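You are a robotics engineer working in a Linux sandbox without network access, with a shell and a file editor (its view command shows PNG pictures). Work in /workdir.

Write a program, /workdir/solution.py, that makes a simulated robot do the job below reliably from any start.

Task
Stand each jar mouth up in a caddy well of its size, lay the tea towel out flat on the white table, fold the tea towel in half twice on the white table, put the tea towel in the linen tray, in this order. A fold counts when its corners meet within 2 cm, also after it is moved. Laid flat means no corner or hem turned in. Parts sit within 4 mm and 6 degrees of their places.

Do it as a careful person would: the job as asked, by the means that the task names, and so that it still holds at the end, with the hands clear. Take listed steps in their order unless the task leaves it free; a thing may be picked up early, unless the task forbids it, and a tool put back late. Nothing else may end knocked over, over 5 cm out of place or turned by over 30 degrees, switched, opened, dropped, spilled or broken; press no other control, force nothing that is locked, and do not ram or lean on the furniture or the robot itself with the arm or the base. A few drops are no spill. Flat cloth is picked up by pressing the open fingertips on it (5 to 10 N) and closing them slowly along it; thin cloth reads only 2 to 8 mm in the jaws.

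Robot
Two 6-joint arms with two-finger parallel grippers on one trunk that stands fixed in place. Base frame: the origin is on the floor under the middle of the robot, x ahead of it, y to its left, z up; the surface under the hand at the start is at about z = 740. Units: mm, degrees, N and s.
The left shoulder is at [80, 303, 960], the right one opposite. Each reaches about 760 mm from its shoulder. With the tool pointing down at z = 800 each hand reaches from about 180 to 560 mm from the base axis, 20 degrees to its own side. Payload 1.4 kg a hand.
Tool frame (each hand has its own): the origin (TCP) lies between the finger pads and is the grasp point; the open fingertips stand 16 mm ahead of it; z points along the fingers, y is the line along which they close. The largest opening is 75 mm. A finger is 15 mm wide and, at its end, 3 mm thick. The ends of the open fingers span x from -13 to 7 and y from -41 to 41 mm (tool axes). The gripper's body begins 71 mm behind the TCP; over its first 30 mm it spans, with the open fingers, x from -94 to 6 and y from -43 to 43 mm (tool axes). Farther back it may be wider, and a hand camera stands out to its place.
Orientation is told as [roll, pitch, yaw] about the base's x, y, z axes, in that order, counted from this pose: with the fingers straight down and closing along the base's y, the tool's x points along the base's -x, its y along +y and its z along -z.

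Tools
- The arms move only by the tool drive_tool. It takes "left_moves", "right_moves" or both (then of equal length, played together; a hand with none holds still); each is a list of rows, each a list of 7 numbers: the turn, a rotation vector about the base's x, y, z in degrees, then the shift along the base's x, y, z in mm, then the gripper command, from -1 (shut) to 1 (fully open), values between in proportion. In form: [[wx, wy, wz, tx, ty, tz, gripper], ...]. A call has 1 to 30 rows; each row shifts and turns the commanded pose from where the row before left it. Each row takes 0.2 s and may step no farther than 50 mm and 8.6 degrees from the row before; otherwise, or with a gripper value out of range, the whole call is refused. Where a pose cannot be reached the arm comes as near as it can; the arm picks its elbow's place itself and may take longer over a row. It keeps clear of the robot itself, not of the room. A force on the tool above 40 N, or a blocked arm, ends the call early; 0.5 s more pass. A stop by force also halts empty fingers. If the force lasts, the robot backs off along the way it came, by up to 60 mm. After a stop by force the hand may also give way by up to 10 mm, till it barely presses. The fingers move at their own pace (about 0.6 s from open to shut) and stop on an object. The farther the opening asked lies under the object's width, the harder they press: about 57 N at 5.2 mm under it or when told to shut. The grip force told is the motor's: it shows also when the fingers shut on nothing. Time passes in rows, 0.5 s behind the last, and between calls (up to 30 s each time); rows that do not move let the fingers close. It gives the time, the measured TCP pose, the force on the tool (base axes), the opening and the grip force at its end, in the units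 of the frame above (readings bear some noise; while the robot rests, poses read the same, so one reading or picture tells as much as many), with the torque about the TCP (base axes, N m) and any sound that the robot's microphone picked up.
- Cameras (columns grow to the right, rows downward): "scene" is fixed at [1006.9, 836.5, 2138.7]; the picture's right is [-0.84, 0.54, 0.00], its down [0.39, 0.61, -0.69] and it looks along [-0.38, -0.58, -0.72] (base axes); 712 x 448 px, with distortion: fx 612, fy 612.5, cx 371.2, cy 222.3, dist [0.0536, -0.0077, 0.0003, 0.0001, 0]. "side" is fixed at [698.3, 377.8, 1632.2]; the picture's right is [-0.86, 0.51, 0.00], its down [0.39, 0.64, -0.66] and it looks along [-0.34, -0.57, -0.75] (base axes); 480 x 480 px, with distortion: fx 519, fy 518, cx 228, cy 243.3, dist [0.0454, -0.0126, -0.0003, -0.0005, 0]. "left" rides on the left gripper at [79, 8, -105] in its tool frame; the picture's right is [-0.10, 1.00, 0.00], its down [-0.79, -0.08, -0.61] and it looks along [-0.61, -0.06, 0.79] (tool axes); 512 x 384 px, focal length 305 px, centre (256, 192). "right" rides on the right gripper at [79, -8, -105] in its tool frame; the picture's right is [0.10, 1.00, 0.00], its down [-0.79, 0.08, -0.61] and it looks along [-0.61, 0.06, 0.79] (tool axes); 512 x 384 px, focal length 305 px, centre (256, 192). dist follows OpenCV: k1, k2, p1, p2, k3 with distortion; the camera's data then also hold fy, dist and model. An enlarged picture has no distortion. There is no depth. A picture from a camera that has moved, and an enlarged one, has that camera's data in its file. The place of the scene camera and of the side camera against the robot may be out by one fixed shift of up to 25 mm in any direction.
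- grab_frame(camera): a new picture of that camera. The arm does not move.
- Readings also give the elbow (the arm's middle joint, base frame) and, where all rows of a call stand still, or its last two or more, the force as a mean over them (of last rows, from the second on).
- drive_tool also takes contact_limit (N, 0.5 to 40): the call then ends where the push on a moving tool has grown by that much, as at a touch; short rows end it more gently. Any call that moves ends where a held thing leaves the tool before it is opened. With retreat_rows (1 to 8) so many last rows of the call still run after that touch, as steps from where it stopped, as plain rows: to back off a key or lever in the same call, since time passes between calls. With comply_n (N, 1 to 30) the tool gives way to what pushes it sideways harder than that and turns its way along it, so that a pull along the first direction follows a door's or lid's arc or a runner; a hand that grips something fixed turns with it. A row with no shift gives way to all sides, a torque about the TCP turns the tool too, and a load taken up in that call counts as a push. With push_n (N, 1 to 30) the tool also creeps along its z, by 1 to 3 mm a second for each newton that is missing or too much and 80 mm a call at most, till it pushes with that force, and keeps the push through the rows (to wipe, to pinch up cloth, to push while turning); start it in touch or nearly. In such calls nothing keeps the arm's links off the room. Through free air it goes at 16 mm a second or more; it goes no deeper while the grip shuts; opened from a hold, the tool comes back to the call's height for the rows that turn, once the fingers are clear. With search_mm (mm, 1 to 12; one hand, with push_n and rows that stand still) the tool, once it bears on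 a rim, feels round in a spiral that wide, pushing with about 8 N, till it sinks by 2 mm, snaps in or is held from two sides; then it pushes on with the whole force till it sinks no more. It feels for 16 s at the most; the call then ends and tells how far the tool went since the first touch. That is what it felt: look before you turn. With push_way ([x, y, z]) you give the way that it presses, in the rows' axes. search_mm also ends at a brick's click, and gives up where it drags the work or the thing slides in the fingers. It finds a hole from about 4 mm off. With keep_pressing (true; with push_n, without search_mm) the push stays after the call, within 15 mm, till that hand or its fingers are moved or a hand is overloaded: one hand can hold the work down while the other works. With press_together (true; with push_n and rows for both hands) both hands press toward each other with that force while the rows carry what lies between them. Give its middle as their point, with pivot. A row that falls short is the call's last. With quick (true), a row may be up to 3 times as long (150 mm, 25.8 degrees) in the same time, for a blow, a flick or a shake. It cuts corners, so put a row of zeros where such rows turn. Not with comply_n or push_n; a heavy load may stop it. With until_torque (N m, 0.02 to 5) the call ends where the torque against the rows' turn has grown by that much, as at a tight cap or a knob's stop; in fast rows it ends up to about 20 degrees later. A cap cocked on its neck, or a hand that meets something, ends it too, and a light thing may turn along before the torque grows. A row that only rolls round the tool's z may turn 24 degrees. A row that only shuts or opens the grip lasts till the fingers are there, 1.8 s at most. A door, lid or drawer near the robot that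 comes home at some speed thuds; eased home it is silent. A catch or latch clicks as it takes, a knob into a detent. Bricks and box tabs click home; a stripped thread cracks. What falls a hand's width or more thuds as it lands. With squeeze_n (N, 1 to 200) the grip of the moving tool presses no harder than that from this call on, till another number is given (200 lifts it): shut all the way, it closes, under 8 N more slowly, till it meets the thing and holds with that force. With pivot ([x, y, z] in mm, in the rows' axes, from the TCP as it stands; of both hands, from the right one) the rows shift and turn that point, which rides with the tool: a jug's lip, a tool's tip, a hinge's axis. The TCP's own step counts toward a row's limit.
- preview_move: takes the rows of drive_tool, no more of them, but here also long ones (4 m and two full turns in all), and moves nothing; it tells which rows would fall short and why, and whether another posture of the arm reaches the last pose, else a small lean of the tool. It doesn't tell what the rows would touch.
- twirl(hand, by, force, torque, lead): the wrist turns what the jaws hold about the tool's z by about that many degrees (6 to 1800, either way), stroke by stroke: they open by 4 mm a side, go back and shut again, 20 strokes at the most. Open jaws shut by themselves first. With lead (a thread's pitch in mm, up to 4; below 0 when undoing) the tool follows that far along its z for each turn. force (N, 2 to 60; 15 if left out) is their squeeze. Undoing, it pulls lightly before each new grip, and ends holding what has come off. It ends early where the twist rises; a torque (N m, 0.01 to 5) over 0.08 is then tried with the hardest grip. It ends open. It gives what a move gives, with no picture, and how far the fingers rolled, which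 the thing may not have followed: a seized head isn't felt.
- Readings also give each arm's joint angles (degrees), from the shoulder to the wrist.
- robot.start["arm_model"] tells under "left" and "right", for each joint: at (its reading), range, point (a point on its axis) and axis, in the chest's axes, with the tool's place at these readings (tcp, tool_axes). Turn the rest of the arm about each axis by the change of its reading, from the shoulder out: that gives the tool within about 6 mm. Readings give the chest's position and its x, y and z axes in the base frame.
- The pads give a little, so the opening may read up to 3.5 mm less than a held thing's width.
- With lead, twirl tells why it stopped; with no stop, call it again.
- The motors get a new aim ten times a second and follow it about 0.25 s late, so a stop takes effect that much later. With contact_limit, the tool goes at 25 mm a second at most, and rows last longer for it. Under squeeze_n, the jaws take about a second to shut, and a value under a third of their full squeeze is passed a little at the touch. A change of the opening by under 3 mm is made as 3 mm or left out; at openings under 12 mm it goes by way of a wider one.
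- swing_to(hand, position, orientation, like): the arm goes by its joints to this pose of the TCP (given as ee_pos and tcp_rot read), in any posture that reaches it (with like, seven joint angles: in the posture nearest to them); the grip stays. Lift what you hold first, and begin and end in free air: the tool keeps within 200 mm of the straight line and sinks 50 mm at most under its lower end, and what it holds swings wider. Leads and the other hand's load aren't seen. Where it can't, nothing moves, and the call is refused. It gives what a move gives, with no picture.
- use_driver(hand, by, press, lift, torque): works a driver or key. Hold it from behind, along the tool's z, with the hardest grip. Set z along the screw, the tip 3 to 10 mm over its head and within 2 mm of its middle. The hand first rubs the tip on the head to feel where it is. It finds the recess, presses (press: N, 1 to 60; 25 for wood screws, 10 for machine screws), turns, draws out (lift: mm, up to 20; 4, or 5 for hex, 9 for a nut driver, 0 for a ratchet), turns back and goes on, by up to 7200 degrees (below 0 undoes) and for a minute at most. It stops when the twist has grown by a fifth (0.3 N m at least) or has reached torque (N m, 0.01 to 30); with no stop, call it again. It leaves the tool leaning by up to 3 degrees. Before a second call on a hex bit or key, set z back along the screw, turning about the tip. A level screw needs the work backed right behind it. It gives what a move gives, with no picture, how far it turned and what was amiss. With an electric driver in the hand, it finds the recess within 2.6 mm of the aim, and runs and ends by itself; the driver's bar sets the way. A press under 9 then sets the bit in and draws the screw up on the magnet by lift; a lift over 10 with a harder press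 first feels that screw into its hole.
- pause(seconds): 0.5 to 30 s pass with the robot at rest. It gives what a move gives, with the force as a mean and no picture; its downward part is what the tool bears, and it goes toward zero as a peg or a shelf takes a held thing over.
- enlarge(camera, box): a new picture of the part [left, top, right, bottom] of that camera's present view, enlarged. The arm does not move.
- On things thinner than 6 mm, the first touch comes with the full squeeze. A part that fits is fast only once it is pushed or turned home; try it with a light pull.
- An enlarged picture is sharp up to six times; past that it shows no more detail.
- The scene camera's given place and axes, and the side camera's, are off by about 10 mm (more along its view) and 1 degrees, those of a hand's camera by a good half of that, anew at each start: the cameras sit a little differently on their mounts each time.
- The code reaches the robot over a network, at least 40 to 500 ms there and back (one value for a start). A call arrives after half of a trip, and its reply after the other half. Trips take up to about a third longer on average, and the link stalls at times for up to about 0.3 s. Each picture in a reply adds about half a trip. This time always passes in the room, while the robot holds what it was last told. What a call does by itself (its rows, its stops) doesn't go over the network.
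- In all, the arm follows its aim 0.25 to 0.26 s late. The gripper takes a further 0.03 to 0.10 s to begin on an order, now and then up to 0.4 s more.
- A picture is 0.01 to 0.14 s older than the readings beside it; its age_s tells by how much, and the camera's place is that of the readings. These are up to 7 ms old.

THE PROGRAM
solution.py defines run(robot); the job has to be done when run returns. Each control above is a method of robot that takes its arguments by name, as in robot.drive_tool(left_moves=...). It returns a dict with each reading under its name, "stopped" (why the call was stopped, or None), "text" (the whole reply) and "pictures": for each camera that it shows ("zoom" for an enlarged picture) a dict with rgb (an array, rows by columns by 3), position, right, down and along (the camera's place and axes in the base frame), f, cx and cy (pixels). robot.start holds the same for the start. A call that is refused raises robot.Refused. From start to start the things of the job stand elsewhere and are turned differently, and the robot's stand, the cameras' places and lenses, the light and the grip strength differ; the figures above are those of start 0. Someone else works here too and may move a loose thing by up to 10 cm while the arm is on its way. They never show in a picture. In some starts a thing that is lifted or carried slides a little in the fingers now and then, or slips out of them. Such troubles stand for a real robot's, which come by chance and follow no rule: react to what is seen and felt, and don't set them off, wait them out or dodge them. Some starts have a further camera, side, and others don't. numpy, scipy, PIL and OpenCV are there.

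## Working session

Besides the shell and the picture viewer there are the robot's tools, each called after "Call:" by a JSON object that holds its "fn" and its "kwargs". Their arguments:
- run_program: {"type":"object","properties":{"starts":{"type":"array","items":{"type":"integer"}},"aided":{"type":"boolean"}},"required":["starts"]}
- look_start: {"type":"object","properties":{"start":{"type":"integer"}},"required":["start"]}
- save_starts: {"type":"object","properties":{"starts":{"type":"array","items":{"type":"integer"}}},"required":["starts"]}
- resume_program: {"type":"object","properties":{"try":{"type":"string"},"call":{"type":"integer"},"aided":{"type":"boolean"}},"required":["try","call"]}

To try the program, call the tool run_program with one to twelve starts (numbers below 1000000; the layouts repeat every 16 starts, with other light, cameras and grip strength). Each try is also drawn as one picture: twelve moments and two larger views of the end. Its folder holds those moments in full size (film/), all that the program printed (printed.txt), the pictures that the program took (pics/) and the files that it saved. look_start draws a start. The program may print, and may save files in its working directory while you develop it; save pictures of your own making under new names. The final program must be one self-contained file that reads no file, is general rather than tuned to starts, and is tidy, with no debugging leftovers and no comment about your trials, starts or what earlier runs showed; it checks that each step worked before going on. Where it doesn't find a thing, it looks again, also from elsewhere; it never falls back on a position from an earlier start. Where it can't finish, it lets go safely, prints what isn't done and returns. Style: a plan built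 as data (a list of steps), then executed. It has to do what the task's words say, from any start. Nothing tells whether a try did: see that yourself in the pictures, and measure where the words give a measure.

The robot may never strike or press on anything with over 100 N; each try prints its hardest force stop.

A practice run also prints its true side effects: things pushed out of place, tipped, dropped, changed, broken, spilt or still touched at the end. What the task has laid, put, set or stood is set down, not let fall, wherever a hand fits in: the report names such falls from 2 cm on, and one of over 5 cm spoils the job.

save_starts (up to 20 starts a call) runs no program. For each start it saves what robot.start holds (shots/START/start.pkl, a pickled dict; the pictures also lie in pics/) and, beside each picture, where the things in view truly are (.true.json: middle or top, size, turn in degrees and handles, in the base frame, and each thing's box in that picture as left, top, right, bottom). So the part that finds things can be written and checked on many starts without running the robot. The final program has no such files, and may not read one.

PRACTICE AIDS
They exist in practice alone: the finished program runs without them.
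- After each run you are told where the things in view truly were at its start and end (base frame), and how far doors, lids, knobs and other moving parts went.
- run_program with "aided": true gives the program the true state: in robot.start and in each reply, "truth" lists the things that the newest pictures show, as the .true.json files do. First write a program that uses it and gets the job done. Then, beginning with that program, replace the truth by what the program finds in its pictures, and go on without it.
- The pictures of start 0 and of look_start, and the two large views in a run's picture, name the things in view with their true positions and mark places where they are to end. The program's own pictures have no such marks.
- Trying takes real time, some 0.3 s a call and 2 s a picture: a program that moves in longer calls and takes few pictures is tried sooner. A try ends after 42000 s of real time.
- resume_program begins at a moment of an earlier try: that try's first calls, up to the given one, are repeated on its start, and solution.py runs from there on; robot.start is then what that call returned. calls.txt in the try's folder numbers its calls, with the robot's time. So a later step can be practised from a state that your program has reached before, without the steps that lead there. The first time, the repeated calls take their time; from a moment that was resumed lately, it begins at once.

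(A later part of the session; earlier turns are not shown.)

```bash
cd /workdir; cat dev/x_r.py; cat dev/kit3.py; cat dev/r3.sh
```

```text
def experiment(robot):
    st=take_over(robot,'/workdir/runs/094_start86/t307.pk'); st.look(st.fixed[0]); watch_work(st)
    trace('better_places',lambda r,*a:[(round(c),m[:2].round(),round(bearing(ax[:,0])/DEG)) for c,m,ax in r] or ...)
    RUCK.depth,RUCK.parting=[(70,58),(48,60),(58,55)][variant()]
    w=TowelWork(st); w.ways=np.array([[-.71,-.71,0],[0,-1.,0]])
    for attempt in range(1):
        h=w.fold(doublings,partial(doubling_cost,0),attempt+3)
        if isinstance(h,Doubling): break
    w.towel
def towel_truth(st,robot):
    t=robot.known['tea towel']; f=truth_map(st,robot)
    return np.array([f(c) for c in t['own_corners']])
def draw_towel(st,tw,name,true=None,haul=None):
    g=Grid(tw.middle,280,1.25); im=np.dstack([g.merge(tw.views,CLOTH_Z,lambda c:c[...,k]) for k in (2,1,0)])
    im=np.ascontiguousarray(np.clip(im*1.1,0,255).astype(np.uint8)); P=lambda p:tuple(g.to_cells(p).round().astype(int).tolist())
    for p in tw.outline: cv2.circle(im,P(p),0,(0,255,255),1)
    for a,b,al in [(h.start,h.end,h.alignment) for h in tw.hems()]:
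        cv2.line(im,P(a),P(b),(0,200,0) if al>.4 else (0,0,255),1); cv2.putText(im,'%.0f %.2f'%(norm(b-a),al),P((a+b)/2-left_of(unit(b-a))*25-[40,0,0]),0,.45,(0,0,0),1)
    if true is not None:
        for k,c in enumerate(true): cv2.circle(im,P(c),3,(255,0,255),-1); cv2.putText(im,'%d:%.0f'%(k,c[2]-740),P(c),0,.45,(255,0,255),1)
    if haul:
        for p in haul.pulls.values(): u=heading(p.outward[0])*p.kind.opening/2; s=p.track[0]+p.kind.lead*heading(p.outward[0]); cv2.line(im,P(s-u),P(s+u),(0,100,255),3); cv2.line(im,P(p.track[0]),P(p.track[-1]),(0,100,255),1)
    cv2.putText(im,name[:-4],(3,14),0,.5,(0,0,220),1); cv2.imwrite(name,im)
def kind_name(k): return next((n for n,v in globals().items() if isinstance(v,Pinch) and (v.strictness>20 and k.strictness or v.opening,v.lead,v.drop,v.force)==(k.strictness if v.strictness>20 else k.opening,k.lead,k.drop,k.force)),'?').replace('_PINCH','')
def show_haul(h):
    return '%s %s c%.1f gap%.0f turn%.0f '%(type(h).__name__,kind_name(h.pulls[h.arms[0]].kind),h.cost,min(h.mutual_gap,999),h.turn/DEG)+' '.join('%s %s>%s'%(p.arm.name[0],p.track[0,:2].astype(int),p.track[-1,:2].astype(int)) for p in h.pulls.values())
def restore(robot,path):
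    import types
    m=types.ModuleType('sol'); sys.modules['sol']=m; m.__dict__.update({k:v for k,v in globals().items() if isinstance(v,type)})
    st,known=pickle.load(open(path,'rb')); st.rig.robot=robot; robot.known={**known,**robot.known}; return st
def take_over(robot,path):
    st=restore(robot,path)
    for a in st.arms: a.take(robot.start); a.opening=a.width; st.rig.resync(a)
    return st
FILM=[]; CORNERS=[]
def film(st,around,cams,label='',name='film1.png',cols=5):
    for c in cams:
        v=st.look(st.cameras[c.strip('!')]) if c.endswith('!') else st.look(st.cameras[c],around) if c in st.cameras else None
        im=np.zeros((234,312,3),np.uint8)
        if v:
            x=v.rgb[0:255,86:426] if c.endswith('!') else v.rgb; k=min(312/x.shape[1],234/x.shape[0]); x=cv2.resize(x,None,fx=k,fy=k,interpolation=cv2.INTER_AREA)[:234,:312]; im[:x.shape[0],:x.shape[1]]=x[...,::-1]
        cv2.putText(im,f'{label} {c}',(3,14),0,.5,(0,0,220),1); FILM.append(im)
    r=FILM+[0*FILM[0]]*(-len(FILM)%cols); cv2.imwrite(name,np.vstack([np.hstack(r[i:i+cols]) for i in range(0,len(r),cols)]))
def local(c,way): return ((c-c.mean(0))@np.array([way,left_of(way),UP]).T).round().astype(int).tolist()
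def gaps(c):
    d=norm(c[:,None]-c); return [int(round(d[i,j])) for i,j in ((0,1),(3,2),(0,3),(1,2),(0,2),(1,3))]
def state(st):
    if not SPY.truth: return ()
    c=towel_truth(st,SPY); return (c-[0,0,740]).round().astype(int).tolist(),gaps(c)
def grips(h): return [(a.name[0],a.width,round(a.grip_force)) for a in h.arms]
def variant():
    n=int(open('/tmp/variant').read()); open('/tmp/variant','w').write(str(n+1)); say('VARIANT',n); return n
def watch_work(st,filming=True):
    """logging around the real code"""
    def seen(tw,*a,**k):
        tw.tag='t%03d'%SPY.n; c=towel_truth(st,SPY) if SPY.truth else None; draw_towel(st,tw,tw.tag+'.png',c); st.last_towel=tw
        r=tw.tag,'area %.2f seen %.2f rag %.0f'%(tw.area/TOWEL_AREA,tw.share_seen,tw.raggedness),'sides',side_lengths(tw.corners).round()
        if SPY.truth: r+=('true',gaps(c),(c[:,2]-740).round(),'err',norm(tw.corners[:,None,:2]-c[:,:2]).min(0).round(),SPY.known['tea towel'].get('lies_open'))
        lite=Towel.__new__(Towel); lite.__dict__.update({k:v for k,v in tw.__dict__.items() if k in('outline','area','points','middle','footprint','corners')}); lite.stored_hems=tw.hems(); st.lite=lite
        save(st,tw.tag)
        return r
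    trace('see_towel',seen)
    def sighted(s,h,arm):
        mark=h.pulls[arm].mark; t=''
        if not mark: return ...
        if SPY.truth: c=towel_truth(st,SPY); t=((c[np.argsort(norm(c-mark.corner))[:2]]-mark.corner)@mark.hems.T).round().tolist()
        return arm.name,(mark.hems@s).round(1),'true corners',t
    trace('sight',sighted,Haul)
    def shot(h,label,cams):
        if filming and not isinstance(h,(Slide,Nudge)) and (filming!='folds' or h.pulls[h.arms[0]].kind.strictness>3): film(st,surroundings(at_height(np.mean([p.track[-1] for p in h.pulls.values()],0),TABLE_Z),190),cams,label)
    miss=lambda h,arms,k:[(a.tip-a.tip_at(h.posture(a,k))).round().astype(int).tolist() for a in arms]
    trace('pinch',lambda r,h,arms:(shot(h,'shut',[arms[0].name+'!']),miss(h,arms,1),grips(h),*state(st))[1:],Haul)
    def frame(h,arm):
        """true corners (from the bottom up, near ones first) in the axes of a hook: along the hem away from the robot, inward"""
        if not SPY.truth or not h.pulls[arm].mark: return ''
        c=towel_truth(st,SPY); H=h.pulls[arm].mark.hems; p=np.column_stack([(c-arm.tip)@H.T,c[:,2]-740])
        return 'tip z%.0f'%(arm.tip[2]-740)+''.join(' | %d %d %d'%tuple(x) for x in p.round())
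    trace('scoop',lambda r,h,a,n:(shot(h,'scoop',[a.name+'!']),frame(h,a))[1],Haul)
    trace('lift',lambda r,h,a,n:(shot(h,'lift',[h.arms[0].name+'!']),grips(h),frame(h,h.arms[0]))[1:] if isinstance(h,Doubling) else ...,Haul)
    trace('ramp',lambda r,h,a,o:(shot(h,'ramp',[h.arms[0].name+'!']),a.width,frame(h,h.arms[0]))[1:] if isinstance(h,Hooking) else ...,Haul)
    trace('clamp',lambda r,h,a,n:(shot(h,'clamp',[a.name+'!']),grips(h),frame(h,a))[1:],Haul)
    trace('stretch',lambda r,h,a,b:('span %.0f'%h.span(b),'top %.0f'%(h.arms[0].tip_at(h.paths[h.arms[0]][b])[2]-740),'planned %.0f'%norm(np.subtract(*[p.track[-1] for p in h.pulls.values()])),grips(h)),Spreading)
    trace('carry',lambda r,h:(miss(h,h.arms,-2),grips(h),*state(st)),Haul)
    def wrap_run(C):
        old=C.run
        def run(h,towel):
            say('HAUL',show_haul(h))
            if getattr(towel,'tag',0) and C is not Hooking: draw_towel(st,towel,towel.tag+'.png',towel_truth(st,SPY) if SPY.truth else None,h)
            try: old(h,towel)
            except Trouble as e: say('haul TROUBLE',e); raise
            shot(h,'free',[] if C is Hooking else ['scene'])
            if SPY.truth:
                way=unit(at_height(h.pulls[h.arms[-1]].sweep,0.)+1e-6); c=towel_truth(st,SPY); say('done',*state(st),grips(h) if C is Hooking else '',('local',local(c,way)) if np.ptp(c,axis=0).max()<80 else '')
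        C.run=run
    for C in (Haul,Slide,Nudge,Towing,Hooking,Doubling): wrap_run(C)
    def drawn(K,top,label):
        p,H=K.patch.corner,K.patch.hems; Z=1.5; N=int(101*Z); v=K.view
        im=np.ascontiguousarray(sample(v.rgb,v.project(p+square(np.arange(N)/Z-30)@H),0)[...,::-1]); P=lambda q:tuple(((K.patch.own(q)+30)*Z).round().astype(int).tolist())
        M=np.zeros((N,N),np.uint8); q=((K.patch.own(K.points)+30)*Z).round().astype(int).clip(0,N-1); M[q[:,1],q[:,0]]=1
        cv2.drawContours(im,cv2.findContours(M,cv2.RETR_EXTERNAL,cv2.CHAIN_APPROX_NONE)[0],-1,(0,255,255),1)
        for h in top.hems: cv2.line(im,P(top.corner),P(top.corner+25*h),(0,0,255),1)
        t=''
        if SPY.truth:
            c=towel_truth(st,SPY); near=[k for k in np.argsort(c[:,2]) if norm(c[k]-p)<70]
            for k in near: cv2.circle(im,P(c[k]),2,(255,0,255),-1)
            t=' '.join('c%d%s'%(k,K.patch.own(c[k]).round().astype(int).tolist()) for k in near)
        cv2.putText(im,'%d %s'%(SPY.n,label),(2,11),0,.4,(0,0,220),1); CORNERS.append(im)
        r=CORNERS+[0*im]*(-len(CORNERS)%10); cv2.imwrite('corners.png',np.vstack([np.hstack(r[i:i+10]) for i in range(0,len(r),10)]))
        return '%s at %s top %s true %s'%(label,p[:2].round(),K.patch.own(top.corner).round(),t)
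    trace('single_layer',lambda r,K:drawn(K,r[0],'f%.1f'%r[1]),Corner)
    gen=Corner.ledges; Corner.ledges=lambda K:list(gen(K))
    trace('ledges',lambda r,K:drawn(K,r[0].top,'%.0f@%d %.0f@%d n%.0f'%(r[0].width,r[0].place,r[1].width,r[1].place,K.notch)),Corner)
    trace('send',lambda r,*a,**k:r and r[:150] or ...,Rig)
for d in $(ls -d /workdir/runs/* | tail -$1); do echo $d; grep -v "SAVED\|HAUL Hook\|END" $d/out.txt | cut -d']' -f2- | cut -c1-220; done
python3 -c "
import cv2,glob,numpy as np
a=[cv2.imread(d+'/film1.png') for d in sorted(glob.glob('/workdir/runs/*'))[-$1:]]
t=[[x[r:r+234,c:c+312] for r in range(0,x.shape[0],234) for c in range(0,1560,312)][:6] for x in a if x is not None]
cv2.imwrite('/workdir/view/a.png',np.vstack([np.hstack(r+[0*r[0]]*(6-len(r))) for r in t]))"
```

```bash
cd /workdir
cat > /tmp/e.py <<'E'
import sys; sys.path.insert(0,'/workdir/dev'); from ed import *
sub('72_towel_haul.py',
("""    roll: np.ndarray | float = 0.0

""","""    roll: np.ndarray | float = 0.0
    slant: float = 0.0

"""),
("""        wanted = turn_about(2, outward + np.pi / 2 + twist) @ turn_about(0, self.kind.cant + tilt) @ turn_about(2, flip + roll)
""","""        wanted = turn_about(2, outward + np.pi / 2 + twist) @ turn_about(1, self.slant)
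        wanted = wanted @ turn_about(0, self.kind.cant + tilt) @ turn_about(2, flip + roll)
"""),
("""    def scoop(self, arm, length):""","""    def scoop(self, arm, *ways):"""),
("for way in np.linspace(0, length, 4)[1:]]","for way in ways]"),
("""        self.scoop(hook, 32)
        self.clamp(hook, 0)
        self.rise([helper])
""","""        self.scoop(hook, 9, 18, 26)
        self.rise([helper])
        self.clamp(hook, 7)
"""),
("self.scoop(arm, 24)","self.scoop(arm, 8, 16, 24)"))
sub('74_towel_steps.py',("replace(hook.mark, spot=(4 * CHECK, RUCK.depth))))","replace(hook.mark, spot=(4 * CHECK, RUCK.depth)), slant=SLANT))"),
("TRUE_CORNER, ALIGNED,","SLANT = 20 * DEG\nTRUE_CORNER, ALIGNED,"))
sub('/workdir/dev/x_r.py',("RUCK.depth,RUCK.parting=[(70,58),(48,60),(58,55)][variant()]","RUCK.depth,RUCK.parting=[(40,61),(32,63),(40,65)][variant()]"))
sub('/workdir/dev/kit3.py',("trace('scoop',lambda r,h,a,n:","trace('scoop',lambda r,h,a,*n:"))
E
python3 /tmp/e.py; grep -n "def attitude" -A6 src/00_head.py src/10_arm.py; echo 0 > /tmp/variant; python3 build.py x_r.py; sh dev/r3.sh 3 | head -60
```

```text
src/00_head.py:102:def attitude(yaw, lean):
src/00_head.py-103-    """Tool axes with the fingers leaning from straight down toward the heading `yaw`."""
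src/00_head.py-104-    return turn_about(2, yaw) @ turn_about(1, np.pi - np.asarray(lean))
src/00_head.py-105-
src/00_head.py-106-
src/00_head.py-107-def outside_prism(beside, above):
src/00_head.py-108-    """Distance from an upright prism, given the distances beside and above it."""
3557 lines
/workdir/runs/101_start86
 VARIANT 0
 see_towel ('t009', 'area 0.47 seen 1.00 rag 7', 'sides', array([181., 311., 183., 308.]), 'true', [16, 8, 309, 312, 307, 315], array([6., 1., 1., 3.]), 'err', array([11.,  8.,  4.,  4.]), 0.48)
 HAUL Doubling HOOK c16.3 gap56 turn-4 l [516  12]>[571  78] r [ 510 -107]>[553 -64]
 sight ('left', array([2., 8.]), 'true corners', [[1.0, -3.0], [-4.0, 12.0]])
 sight ('right', array([-2., -4.]), 'true corners', [[1.0, -3.0], [-4.0, 12.0]])
 ramp (57.0, 'tip z19 | -141 -14 6 | -146 1 1 | 152 -13 1 | 153 -21 3')
 scoop tip z18 | -140 -40 5 | -146 -24 1 | 151 -39 1 | 151 -47 3
 clamp ([('l', 1.8, 61), ('r', 56.8, 2)], 'tip z5 | -143 -32 6 | -147 -17 1 | 146 -32 1 | 141 -41 1')
 done [[381, 47, 5], [375, 31, 1], [670, 32, 1], [666, 42, 1]] [18, 11, 285, 295, 290, 291] [('l', 1.8, 60), ('r', 56.6, 0)] 
 sight ('right', array([0., 0.]), 'true corners', [[9.0, 8.0], [14.0, -9.0]])
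 lift ([('l', 1.8, 60), ('r', 1.8, 60)], 'tip z4 | -145 -21 5 | -151 -8 1 | 147 -30 1 | 143 -40 1')
 pinch ([[16, -1, 23]], [('l', 1.8, 60), ('r', 1.8, 60)], [[379, 36, 5], [372, 23, 1], [671, 31, 1], [667, 41, 1]], [15, 11, 288, 299, 292, 295])
 carry ([[0, -6, 6], [-2, 9, 1]], [('l', 1.8, 60), ('r', 1.8, 60)], [[481, 136, 17], [327, -67, 27], [461, -19, 1], [453, 133, 8]], [256, 152, 30, 144, 158, 237])
 done [[484, 135, 10], [316, -67, 26], [455, -21, 1], [461, 130, 3]] [263, 151, 24, 148, 159, 245]  
 see_towel ('t059', 'area 0.27 seen 1.00 rag 52', 'sides', array([217., 143., 150., 289.]), 'true', [263, 151, 24, 148, 159, 245], array([10., 26.,  1.,  3.]), 'err', array([10., 24., 99., 32.]), 0.33)
/workdir/runs/102_start86
 VARIANT 1
 see_towel ('t009', 'area 0.47 seen 1.00 rag 7', 'sides', array([182., 311., 183., 308.]), 'true', [16, 8, 309, 312, 307, 315], array([6., 1., 1., 3.]), 'err', array([11.,  8.,  4.,  4.]), 0.48)
 HAUL Doubling HOOK c18.6 gap56 turn-4 l [516  12]>[571  78] r [ 510 -108]>[553 -64]
 sight ('left', array([2., 8.]), 'true corners', [[1.0, -3.0], [-4.0, 12.0]])
 sight ('right', array([-0., -2.]), 'true corners', [[1.0, -3.0], [-4.0, 12.0]])
 ramp (59.2, 'tip z18 | -138 -15 6 | -144 -1 1 | 152 -13 1 | 154 -20 3')
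 scoop tip z18 | -142 -39 5 | -148 -25 1 | 147 -36 1 | 149 -44 3
 clamp ([('l', 2.4, 60), ('r', 58.8, 1)], 'tip z6 | -141 -33 4 | -148 -18 1 | 143 -27 1 | 145 -35 3')
 done [[387, 50, 4], [379, 35, 1], [671, 31, 1], [670, 39, 1]] [17, 8, 284, 292, 285, 291] [('l', 2.4, 60), ('r', 58.8, 0)] 
 sight ('right', array([-1., -9.]), 'true corners', [[13.0, 4.0], [20.0, -12.0]])
 lift ([('l', 2.4, 60), ('r', 0.0, 44)], 'tip z6 | -141 -33 4 | -148 -17 1 | 147 -25 1 | 145 -32 1')
 lift ([('l', 2.4, 60), ('r', 2.2, 60)], 'tip z6 | -142 -25 4 | -147 -10 1 | 150 -13 1 | 148 -18 2')
 pinch ([[8, 2, 13]], [('l', 2.4, 60), ('r', 2.2, 60)], [[385, 42, 4], [379, 28, 1], [676, 19, 1], [675, 22, 2]], [16, 4, 290, 297, 292, 295])
 carry ([[-1, -5, 5], [1, 9, 4]], [('l', 2.2, 60), ('r', 2.2, 60)], [[499, 124, 13], [472, 111, 6], [452, 116, 3], [453, 119, 3]], [31, 4, 47, 21, 50, 20])
 done [[501, 125, 10], [478, 110, 4], [459, 116, 2], [460, 118, 1]] [28, 3, 42, 20, 44, 19]  ('local', [[20, 19, 6], [6, -5, 0], [-14, -8, -2], [-13, -6, -3]])
 see_towel ('t066', 'area 0.19 seen 1.00 rag 17', 'sides', array([147., 175., 114., 182.]), 'true', [28, 3, 42, 20, 44, 19], array([10.,  4.,  2.,  1.]), 'err', array([31.,  8., 25., 25.]), 0.25)
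/workdir/runs/103_start86
 VARIANT 2
 see_towel ('t009', 'area 0.47 seen 1.00 rag 7', 'sides', array([181., 311., 183., 308.]), 'true', [16, 8, 309, 312, 307, 315], array([6., 1., 1., 3.]), 'err', array([11.,  8.,  4.,  4.]), 0.48)
 HAUL Doubling HOOK c16.9 gap56 turn-4 l [516  12]>[571  78] r [ 510 -107]>[553 -64]
 sight ('left', array([2., 8.]), 'true corners', [[1.0, -3.0], [-4.0, 12.0]])
 sight ('right', array([-1., -5.]), 'true corners', [[1.0, -3.0], [-4.0, 12.0]])
 send TROUBLE something slipped from the fingers
 ramp (58.8, 'tip z19 | -141 -17 6 | -147 -1 1 | 149 -16 1 | 150 -23 3')
 scoop tip z18 | -145 -35 6 | -151 -19 1 | 144 -34 1 | 145 -42 3
 clamp TROUBLE the finger does not get under the towel
 haul TROUBLE the finger does not get under the towel
 haul TROUBLE the finger does not get under the towel
 see_towel ('t038', 'area 0.45 seen 1.00 rag 22', 'sides', array([309., 191., 291., 182.]), 'true', [16, 9, 288, 296, 290, 295], array([6., 1., 1., 1.]), 'err', array([13.,  8.,  3., 10.]), 0.47)
```

Call:
{"fn": "resume_program", "kwargs": {"try": "094_start86", "call": 307, "aided": true}}

```text
start 86: the program ran to its end; ended at 833 s after 40 calls; force stops 0; side effects: none; picture: runs/104_start86/film.png
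truly, at the start (base frame, mm): jar caddy middle [455.0, 346.0, 757.0], turned 117.0 degrees; small washed jar middle [626.0, 186.0, 773.0], turned -54.0 degrees; small washed jar middle [253.0, 321.0, 773.0], turned -150.0 degrees; large washed jar middle [604.0, 61.0, 787.0], turned -59.0 degrees; large washed jar middle [440.0, 172.0, 787.0], turned -38.0 degrees; tea towel middle [485.0, -101.0, 760.0], its own corners [[476.0, -88.0, 741.0], [487.0, -232.0, 765.0], [465.0, -139.0, 780.0], [490.0, 55.0, 741.0]], 24% lying open; white table top [492.0, -85.0, 740.0], turned 90.0 degrees; tray top [392.0, -405.0, 744.0], turned -90.0 degrees; linen tray middle [392.0, -405.0, 752.0], turned -90.0 degrees
truly, at the end (base frame, mm): jar caddy middle [452.0, 342.0, 757.0], turned 116.0 degrees; small washed jar middle [550.0, 391.0, 783.0], turned -15.0 degrees; small washed jar middle [496.0, 363.0, 783.0], turned 93.0 degrees; large washed jar middle [430.0, 332.0, 797.0], turned -38.0 degrees; large washed jar middle [361.0, 299.0, 797.0], turned -3.0 degrees; tea towel middle [515.0, -69.0, 743.0], its own corners [[379.0, 39.0, 746.0], [373.0, 25.0, 741.0], [673.0, 13.0, 741.0], [672.0, 21.0, 741.0]], 48% lying open; white table top [492.0, -85.0, 740.0], turned 90.0 degrees; tray top [392.0, -405.0, 744.0], turned -90.0 degrees; linen tray middle [392.0, -405.0, 752.0], turned -90.0 degrees
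```

```bash
cd /workdir; sh dev/r3.sh 1
```

```text
/workdir/runs/104_start86
 VARIANT 0
 see_towel ('t009', 'area 0.47 seen 1.00 rag 7', 'sides', array([182., 311., 183., 308.]), 'true', [16, 8, 309, 312, 307, 315], array([6., 1., 1., 3.]), 'err', array([11.,  8.,  4.,  4.]), 0.48)
 HAUL Doubling HOOK c18.8 gap56 turn-4 l [516  12]>[571  78] r [ 510 -108]>[553 -64]
 sight ('left', array([2., 8.]), 'true corners', [[1.0, -3.0], [-4.0, 12.0]])
 sight ('right', array([1., 5.]), 'true corners', [[1.0, -3.0], [-4.0, 12.0]])
 ramp (60.2, 'tip z17 | -139 -16 6 | -145 -2 1 | 154 -13 1 | 155 -21 3')
 scoop tip z18 | -146 -28 6 | -152 -14 1 | 147 -25 1 | 148 -33 3
 clamp TROUBLE the finger does not get under the towel
 haul TROUBLE the finger does not get under the towel
 haul TROUBLE the finger does not get under the towel
 see_towel ('t040', 'area 0.46 seen 1.00 rag 20', 'sides', array([314., 190., 294., 183.]), 'true', [16, 8, 294, 300, 295, 299], array([6., 1., 1., 1.]), 'err', array([12.,  7.,  1.,  8.]), 0.48)
```

View /workdir/view/a.png

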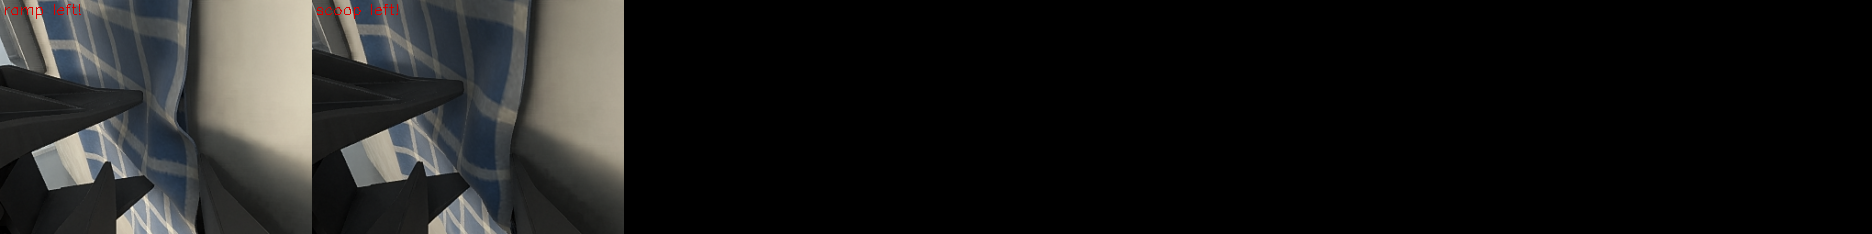

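```bash
cd /workdir; cat dev/t98.py; cat runs/104_start86/calls.txt | tail -42 | cut -c1-110; ls runs/104_start86
```

```text
import sys,pickle,cv2,numpy as np
run=sys.argv[1]; f=open('/workdir/runs/%s/log.pk'%run,'rb'); L=[]
while True:
    try: L.append(pickle.load(f))
    except EOFError: break
ims=[]
for k in map(int,sys.argv[3].split(',')):
    while not L[k][2]['pictures']: k-=1
    p=list(L[k][2]['pictures'].values())[0]; im=cv2.imdecode(p['rgb'],1)[...,::-1].copy()
    if len(sys.argv)>4: x0,y0,x1,y1=map(int,sys.argv[4].split(',')); im=cv2.resize(im[y0:y1,x0:x1],None,fx=400/(y1-y0),fy=400/(y1-y0),interpolation=cv2.INTER_CUBIC)
    else: im=cv2.resize(im,(512,384))
    im=(255*(im/255.)**0.7).astype(np.uint8); cv2.putText(im,str(k),(3,14),0,.5,(0,0,220),1); ims.append(im)
n=int(sys.argv[2]); ims+=[0*ims[0]]*(-len(ims)%n)
cv2.imwrite('/workdir/view/a.png',np.vstack([np.hstack(ims[i:i+n]) for i in range(0,len(ims),n)]))
if len(sys.argv)>5:
    a,b=map(int,sys.argv[5].split(','))
    for k in range(a,b):
        r=L[k][2]
        if 'left_ee_pos' in r: print(k,L[k][0],r['left_ee_pos'],r['left_width'],r['left_ft_force'],'|',r['right_ee_pos'],r['right_width'],r['right_ft_force'],r['stopped'])
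306 743.1 s enlarge
307 743.7 s enlarge
308 744.9 s swing_to
309 745.9 s swing_to
310 746.4 s grab_frame
311 752.7 s drive_tool
312 753.0 s grab_frame
313 756.3 s drive_tool
314 756.7 s grab_frame
315 757.1 s enlarge
316 757.7 s enlarge
317 771.3 s drive_tool
318 775.0 s drive_tool
319 780.7 s drive_tool
320 781.0 s enlarge
321 781.5 s enlarge
322 782.3 s grab_frame
323 782.8 s grab_frame
324 785.0 s drive_tool
325 787.4 s drive_tool
326 789.6 s drive_tool
327 792.3 s drive_tool
328 794.4 s drive_tool
329 796.8 s drive_tool
330 798.7 s drive_tool
331 799.0 s grab_frame
332 802.0 s drive_tool
333 802.4 s grab_frame
334 805.2 s drive_tool
335 808.2 s drive_tool
336 809.6 s drive_tool
337 811.2 s drive_tool
338 814.1 s drive_tool
339 815.6 s drive_tool
340 817.8 s drive_tool
341 825.0 s drive_tool
342 826.5 s drive_tool
343 826.8 s grab_frame
344 831.0 s drive_tool
345 831.4 s grab_frame
346 831.8 s enlarge
347 832.4 s grab_frame
calls.txt
film
film.png
film1.png
log.pk
out.txt
pics
printed.txt
solution.py
t009.pk
t009.png
t040.pk
t040.png
```

```bash
cd /workdir; python3 dev/t98.py 104_start86 3 24,26,39 2>&1 | tail -3; python3 - <<'E'
import cv2,numpy as np
a=cv2.imread('/workdir/view/a.png'); b=cv2.imread('/workdir/runs/104_start86/t040.png'); b=cv2.resize(b,(384,384))
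cv2.imwrite('/workdir/view/a.png',np.hstack([a,b]))
E
```

```text
(no output)
```

View /workdir/view/a.png

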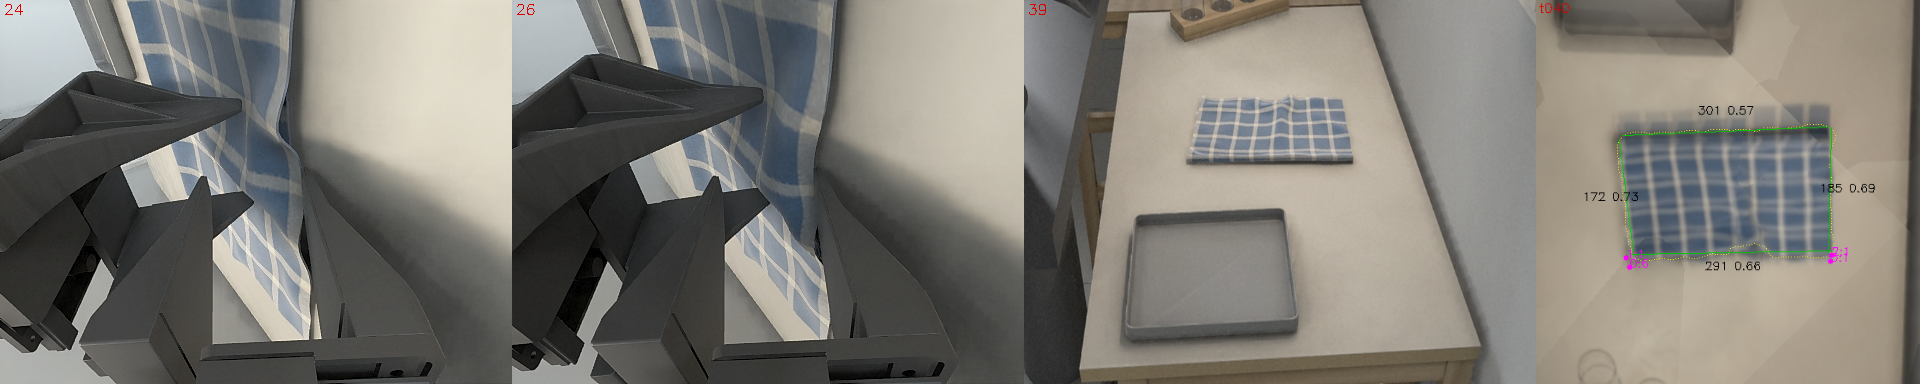

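```bash
cd /workdir
cat > /tmp/e.py <<'E'
import sys; sys.path.insert(0,'/workdir/dev'); from ed import *
sub('72_towel_haul.py',
("HOOK = Pinch(opening=44, lead=20,","HOOK = Pinch(opening=44, lead=38,"),
("""    def sight(self, arm):""","""    def sight(self, arm, rises=range(-9, 10, 3)):"""),
("for rise in range(-9, 10, 3)]","for rise in rises]"),
("""        self.press([helper], RUCK.force)
        self.ramp(helper, RUCK.parting)
        self.scoop(hook, 9, 18, 26)
""","""        self.sight(hook, [hook.tip[2] - TABLE_Z - HOOK.opening / 2 * np.sin(HOOK.cant)])
        self.press([helper], RUCK.force)
        self.ramp(helper, RUCK.parting)
        self.scoop(hook, 12, 24, 33, 40)
"""))
sub('/workdir/dev/kit3.py',("def sighted(s,h,arm):","def sighted(s,h,arm,*a):"))
sub('/workdir/dev/x_r.py',("[(40,61),(32,63),(40,65)]","[(45,61),(60,58),(40,65)]"))
E
python3 /tmp/e.py; echo 0 > /tmp/variant; python3 build.py x_r.py
```

```text
3558 lines
```

Call:
{"fn": "resume_program", "kwargs": {"try": "094_start86", "call": 307, "aided": true}}

```text
start 86: the program ran to its end; ended at 887 s after 69 calls; force stops 0; side effects: none; picture: runs/105_start86/film.png
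truly, at the start (base frame, mm): jar caddy middle [455.0, 346.0, 757.0], turned 117.0 degrees; small washed jar middle [626.0, 186.0, 773.0], turned -54.0 degrees; small washed jar middle [253.0, 321.0, 773.0], turned -150.0 degrees; large washed jar middle [604.0, 61.0, 787.0], turned -59.0 degrees; large washed jar middle [440.0, 172.0, 787.0], turned -38.0 degrees; tea towel middle [485.0, -101.0, 760.0], its own corners [[476.0, -88.0, 741.0], [487.0, -232.0, 765.0], [465.0, -139.0, 780.0], [490.0, 55.0, 741.0]], 24% lying open; white table top [492.0, -85.0, 740.0], turned 90.0 degrees; tray top [392.0, -405.0, 744.0], turned -90.0 degrees; linen tray middle [392.0, -405.0, 752.0], turned -90.0 degrees
truly, at the end (base frame, mm): jar caddy middle [452.0, 342.0, 757.0], turned 116.0 degrees; small washed jar middle [550.0, 391.0, 783.0], turned -15.0 degrees; small washed jar middle [496.0, 363.0, 783.0], turned 93.0 degrees; large washed jar middle [430.0, 332.0, 797.0], turned -38.0 degrees; large washed jar middle [361.0, 299.0, 797.0], turned -3.0 degrees; tea towel middle [474.0, -23.0, 749.0], its own corners [[480.0, 114.0, 747.0], [376.0, 12.0, 752.0], [400.0, 66.0, 757.0], [454.0, 104.0, 744.0]], 30% lying open; white table top [492.0, -85.0, 740.0], turned 90.0 degrees; tray top [392.0, -405.0, 744.0], turned -90.0 degrees
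```

```bash
cd /workdir; sh dev/r3.sh 1
```

```text
/workdir/runs/105_start86
 VARIANT 0
 see_towel ('t009', 'area 0.47 seen 1.00 rag 7', 'sides', array([182., 311., 183., 308.]), 'true', [16, 8, 309, 312, 307, 315], array([6., 1., 1., 3.]), 'err', array([11.,  8.,  4.,  5.]), 0.48)
 HAUL Doubling HOOK c17.4 gap56 turn-5 l [516  12]>[571  78] r [ 510 -108]>[553 -64]
 sight ('left', array([2., 8.]), 'true corners', [[1.0, -3.0], [-4.0, 12.0]])
 sight ('right', array([ 0., -4.]), 'true corners', [[1.0, -3.0], [-4.0, 12.0]])
 sight ('left', array([-5., -6.]), 'true corners', [[1.0, -3.0], [-4.0, 12.0]])
 ramp (60.2, 'tip z18 | -138 0 6 | -144 15 1 | 153 4 1 | 155 -4 3')
 scoop tip z18 | -143 -30 6 | -149 -15 1 | 148 -26 1 | 149 -35 3
 clamp ([('l', 2.0, 61), ('r', 59.8, 0)], 'tip z6 | -146 -28 6 | -152 -13 1 | 145 -25 1 | 144 -34 1')
 done [[381, 48, 6], [374, 33, 1], [671, 31, 1], [670, 40, 1]] [17, 9, 290, 297, 291, 296] [('l', 2.0, 61), ('r', 59.8, 0)] 
 sight ('right', array([-3., -8.]), 'true corners', [[8.0, 6.0], [14.0, -10.0]])
 lift ([('l', 2.0, 60), ('r', 0.0, 43)], 'tip z6 | -146 -28 5 | -152 -12 1 | 147 -20 1 | 145 -29 1')
 lift ([('l', 2.0, 60), ('r', 1.8, 60)], 'tip z5 | -144 -16 5 | -152 -5 1 | 147 -10 1 | 145 -18 1')
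 pinch ([[12, 3, 20]], [('l', 2.0, 60), ('r', 1.8, 60)], [[382, 36, 5], [374, 26, 1], [673, 16, 1], [671, 24, 1]], [13, 8, 290, 299, 291, 297])
 carry ([[-1, -3, 2], [-1, 8, 2]], [('l', 1.8, 60), ('r', 1.8, 60)], [[468, 125, 8], [386, 10, 14], [395, 62, 25], [447, 112, 3]], [141, 75, 26, 53, 98, 119])
 done [[478, 125, 7], [377, 20, 12], [400, 75, 17], [453, 115, 4]] [146, 67, 28, 59, 94, 121]  
 see_towel ('t069', 'area 0.25 seen 1.00 rag 32', 'sides', array([173., 174., 147., 224.]), 'true', [146, 67, 28, 59, 94, 121], array([ 7., 12., 17.,  4.]), 'err', array([10., 98., 83., 19.]), 0.3)
```

View /workdir/view/a.png

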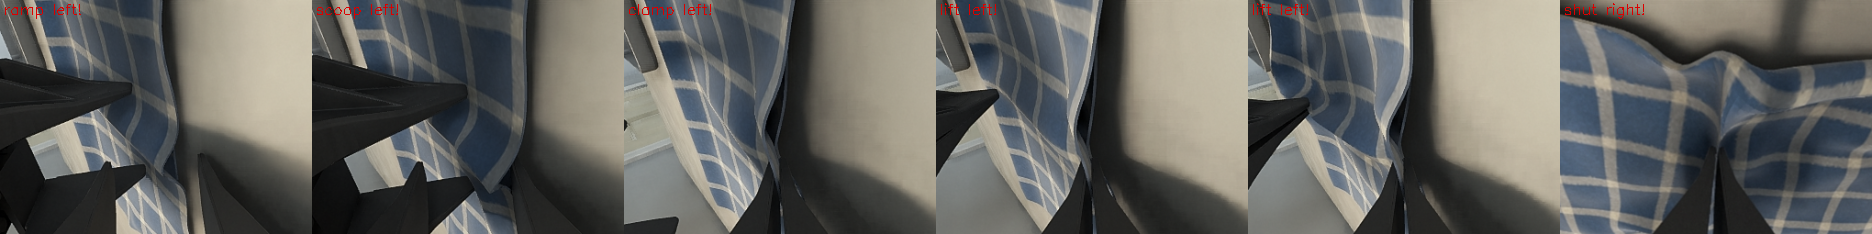

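```bash
cd /workdir; cat dev/t91.py; for r in 092 076 091; do python3 dev/t91.py $r 2>&1 | cut -c1-200 | head -40; done
```

```text
# fold 2 in towel axes: corners (far bottom, far top, near bottom, near top) at each stage
import re,glob,sys,numpy as np
def corners(l):
    m=re.findall(r'\[\[-?\d+, -?\d+, -?\d+\](?:, \[-?\d+, -?\d+, -?\d+\]){3}\]',l)
    return np.array(eval(m[0]),float) if m else None
for run in sys.argv[1:]:
  for d in sorted(glob.glob(f'/workdir/runs/{run}_*')):
    last=None; on=False
    for l in open(d+'/out.txt'):
        c=corners(l)
        if 'HAUL Doubling' in l and last is not None:
            on=True; order=np.argsort(-last[:,0]); far=sorted(order[:2],key=lambda k:last[k,2]); near=[3-far[0],3-far[1]]
            if set(near)!=set(order[2:]): near=sorted(order[2:],key=lambda k:last[k,2])
            near=[k for k in ({0:3,1:2,2:1,3:0}[far[0]],{0:3,1:2,2:1,3:0}[far[1]])]
            a=last[far].mean(0)-last[near].mean(0); a[2]=0; a/=np.linalg.norm(a)
            P=np.array([[float(x) for x in re.findall(r'-?\d+',s)] for s in re.split(r' [lr] ',l.split('turn')[1])[1:]])
            i=np.array([-a[1],a[0],0]); i*=np.sign(i[:2]@(P[1,:2]-P[0,:2])); o=last.mean(0)*[1,1,0]; ids=list(far)+near; R=np.array([a,i,[0,0,1]])
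            print(d.split('/')[-1],l.split('] ',1)[1].strip()[5:90],'ids',[int(k) for k in ids]); show=lambda n,c:print('   %-6s'%n,' '.join('%4d %3d %2d |'%tuple(p) for p in ((c-o)@R.T)[ids].round())); show('start',last); n=0
        elif on and c is not None:
            name=l.split('] ',1)[1].split()[0]
            if name=='carry': continue
            if name=='done' and n:
                w=(P[:,2:].mean(0)-c[:,:2].mean(0)); line=P[1,2:]-P[0,2:]; line/=np.linalg.norm(line); f=np.array([-line[1],line[0]]); f*=np.sign(f@w); Q=np.array([[*-f,0],[*line,0],[0,0,1]])
                print('   final ',' '.join('%4d %3d %2d |'%tuple(p) for p in ((c-c.mean(0)*[1,1,0])@Q.T)[ids].round()),'(outward, inward)',re.search(r'\]\] (\[[\d, ]+\])',l)[1]); on=False
            else: show(name,c); n+=name=='done'
        if 'haul TROUBLE' in l and on: print('   ',l.strip()[:90]); on=False
        if c is not None and ' done ' in l: last=c
092_start69 Doubling HOOK c19.4 gap31 turn-5 r [480 -56]>[573 -79] l [454  56]>[555  51] ids [3, 2, 0, 1]
   start   147   2 11 |  151  -2 16 | -150   0  1 | -148   0  3 |
   pinch   140  -3 11 |  144  -5 16 | -145  26  9 | -130  10 26 |
   clamp   141  -4 10 |  144  -7 15 | -158  -8 11 | -111  21 52 |
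   done    141  -4 10 |  144  -7 15 | -159  -7 12 | -135  53 21 |
   pinch   141   8 11 |  139  11 16 | -161  -6  5 | -154 -11  1 |
   final   -44  27  3 |  -48 -70  1 |  106  83  5 |  -14 -40  1 | (outward, inward) [173, 97, 161, 46, 218, 73]
092_start69 Doubling HOOK c21.9 gap51 turn6 l [466 -65]>[537  36] r [ 438 -183]>[ 519 -102] ids [2, 3, 1, 0]
   start   156 -10  1 |  137  10  1 | -134 -10 18 | -159  10  1 |
   pinch   155 -13  1 |  136   8  1 | -144  18 21 | -156  14 21 |
   clamp   143 -15  1 |  130   4  1 | -136  12 55 | -148   9 53 |
   done    143 -15  1 |  130   4  1 | -120 -23  2 | -148 -16  1 |
   pinch   142   6  6 |  128  13  1 | -135 -16  3 | -160  -4  1 |
   final    -7 -12  1 |  -11   1 15 |   -5   8 27 |   23   3 24 | (outward, inward) [28, 19, 35, 33, 40, 16]
092_start70 Doubling HOOK c18.9 gap47 turn8 r [504 -11]>[566 -75] l [504  97]>[548  49] ids [0, 1, 3, 2]
   start   138  -1  1 |  144   1  2 | -134  20  1 | -148 -20 20 |
   pinch   142   1  1 |  149   3  1 | -120  15  6 | -144  14 23 |
   clamp   143   3  1 |  130  -4  1 | -132   6 34 | -143  11 60 |
   done    143   3  1 |  130  -4  1 | -135 -16  1 | -150 -34 16 |
   pinch   151  29  1 |  140  25  2 | -135  -8  1 | -152 -24 10 |
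   final    17 -10  5 |   -5 -14  2 |   -9  23  4 |   -2   1 16 | (outward, inward) [22, 26, 42, 20, 24, 37]
076_start33 Doubling HOOK c20.1 gap47 turn4 l [479  53]>[566  65] r [456 -59]>[548 -74] ids [2, 3, 1, 0]
   start   160  -4  1 |  147   4 11 | -142   3  1 | -165  -3  2 |
   pinch   145 -13  1 |  132  -5 11 | -137  30  2 | -160  27 41 |
   done    146 -11  1 |  131  -4 12 | -143  -4  1 | -162 -28 17 |
   pinch   148  12  1 |  135  17 11 | -139  -2  1 | -160 -17 16 |
   final    18  -8  3 |    3  -3  1 |  -18  21  4 |   -4  -9 26 | (outward, inward) [40, 16, 27, 47, 32, 33]
076_start34 Doubling HOOK c18.6 gap49 turn0 l [492  31]>[571  76] r [476 -84]>[553 -60] ids [2, 3, 1, 0]
   start   156   4  1 |  153  -4  5 | -154   5  1 | -155  -5  6 |
   pinch   145  -2  1 |  144  -9  4 | -138  16  1 | -156  27  9 |
   done    145  -2  1 |  142  -9  3 | -154  -5  1 | -150   4  5 |
   pinch   144  27  1 |  141  25  3 | -154   2  1 | -144  11  9 |
   final     6  -4  2 |   -7  -2  1 |   16  13  3 |  -15  -7 11 | (outward, inward) [39, 12, 14, 20, 23, 28]
076_start37 Doubling HOOK c23.0 gap45 turn5 l [457 -90]>[531  11] r [ 432 -200]>[ 513 -123] ids [0, 1, 3, 2]
   start   158   2  1 |  136  -2 10 | -133   7  6 | -161  -7  1 |
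   pinch   155   0  1 |  135  -5  8 | -132  29  9 | -155  21  9 |
   done    147  -6  1 |  122 -10  8 | -142  11 11 | -157   1  8 |
   pinch   153   5  1 |  124   5  8 | -141  13  8 | -158   8  7 |
   final    24 -15 12 |  -23 -17  1 |  -12  23 12 |   11   9 13 | (outward, inward) [48, 26, 51, 44, 26, 42]
076_start38 Doubling HOOK c19.0 gap47 turn8 l [488 -25]>[571  77] r [ 457 -136]>[553 -58] ids [3, 2, 0, 1]
   start   149  -8 13 |  159   8 15 | -159  -1  5 | -149   1  5 |
   pinch   142 -15 11 |  150   2 14 | -147  26 13 | -139  26 14 |
   done    130 -18 12 |  141  -2 13 | -151 -17  6 | -144   0 20 |
    [518 1124s r2049 c101] haul TROUBLE the fingers do not catch the towel
076_start38 Doubling HOOK c17.4 gap45 turn11 l [477 -22]>[571  81] r [ 442 -129]>[553 -62] ids [3, 2, 0, 1]
   start   136  -8 12 |  147   8 13 | -145  -8  6 | -138   8 20 |
   pinch   139  -2 11 |  147  14 13 | -150  34 16 | -146  35 32 |
   done    126  -6 12 |  135   9 13 | -138 -28  1 | -129 -23 13 |
   pinch   125  10 15 |  131  25 16 | -136 -28  1 | -133 -20 10 |
   final    -7 -10  3 |  -10  -5  1 |   20   3  1 |   -4  12  9 | (outward, inward) [27, 6, 30, 21, 31, 24]
076_start40 Doubling HOOK c17.3 gap42 turn11 l [467 -25]>[570  69] r [ 432 -131]>[552 -63] ids [2, 3, 1, 0]
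   start   144  -5  1 |  133   5 19 | -109  36  1 | -168 -36  7 |
   pinch   144  -5  1 |  112  -8 19 | -106  33  1 | -159  -2 26 |
   done    150  -1  1 |  104  -9 16 |  -94  44  1 | -183 -10 10 |
   pinch   147  21  1 |  106   8 15 |  -92  49  1 | -186   3 12 |
   final   -24  42  1 |  -33 -102  4 |   23 112 19 |   34 -53 13 | (outward, inward) [166, 145, 83, 86, 113, 222]
076_start47 Doubling HOOK c21.4 gap43 turn9 l [440 -79]>[569  75] r [ 402 -204]>[551 -66] ids [0, 1, 3, 2]
   start   155 -18  1 |  145  18  4 | -150 -15  1 | -150  15 11 |
    [404 1039s r1617 c123] haul TROUBLE a move fell short: right hand out of reach, approached
076_start47 Doubling HOOK c21.6 gap45 turn9 l [440 -79]>[569  75] r [ 404 -204]>[551 -67] ids [0, 1, 3, 2]
   start   155 -18  1 |  145  18  4 | -150 -15  1 | -150  15 11 |
```

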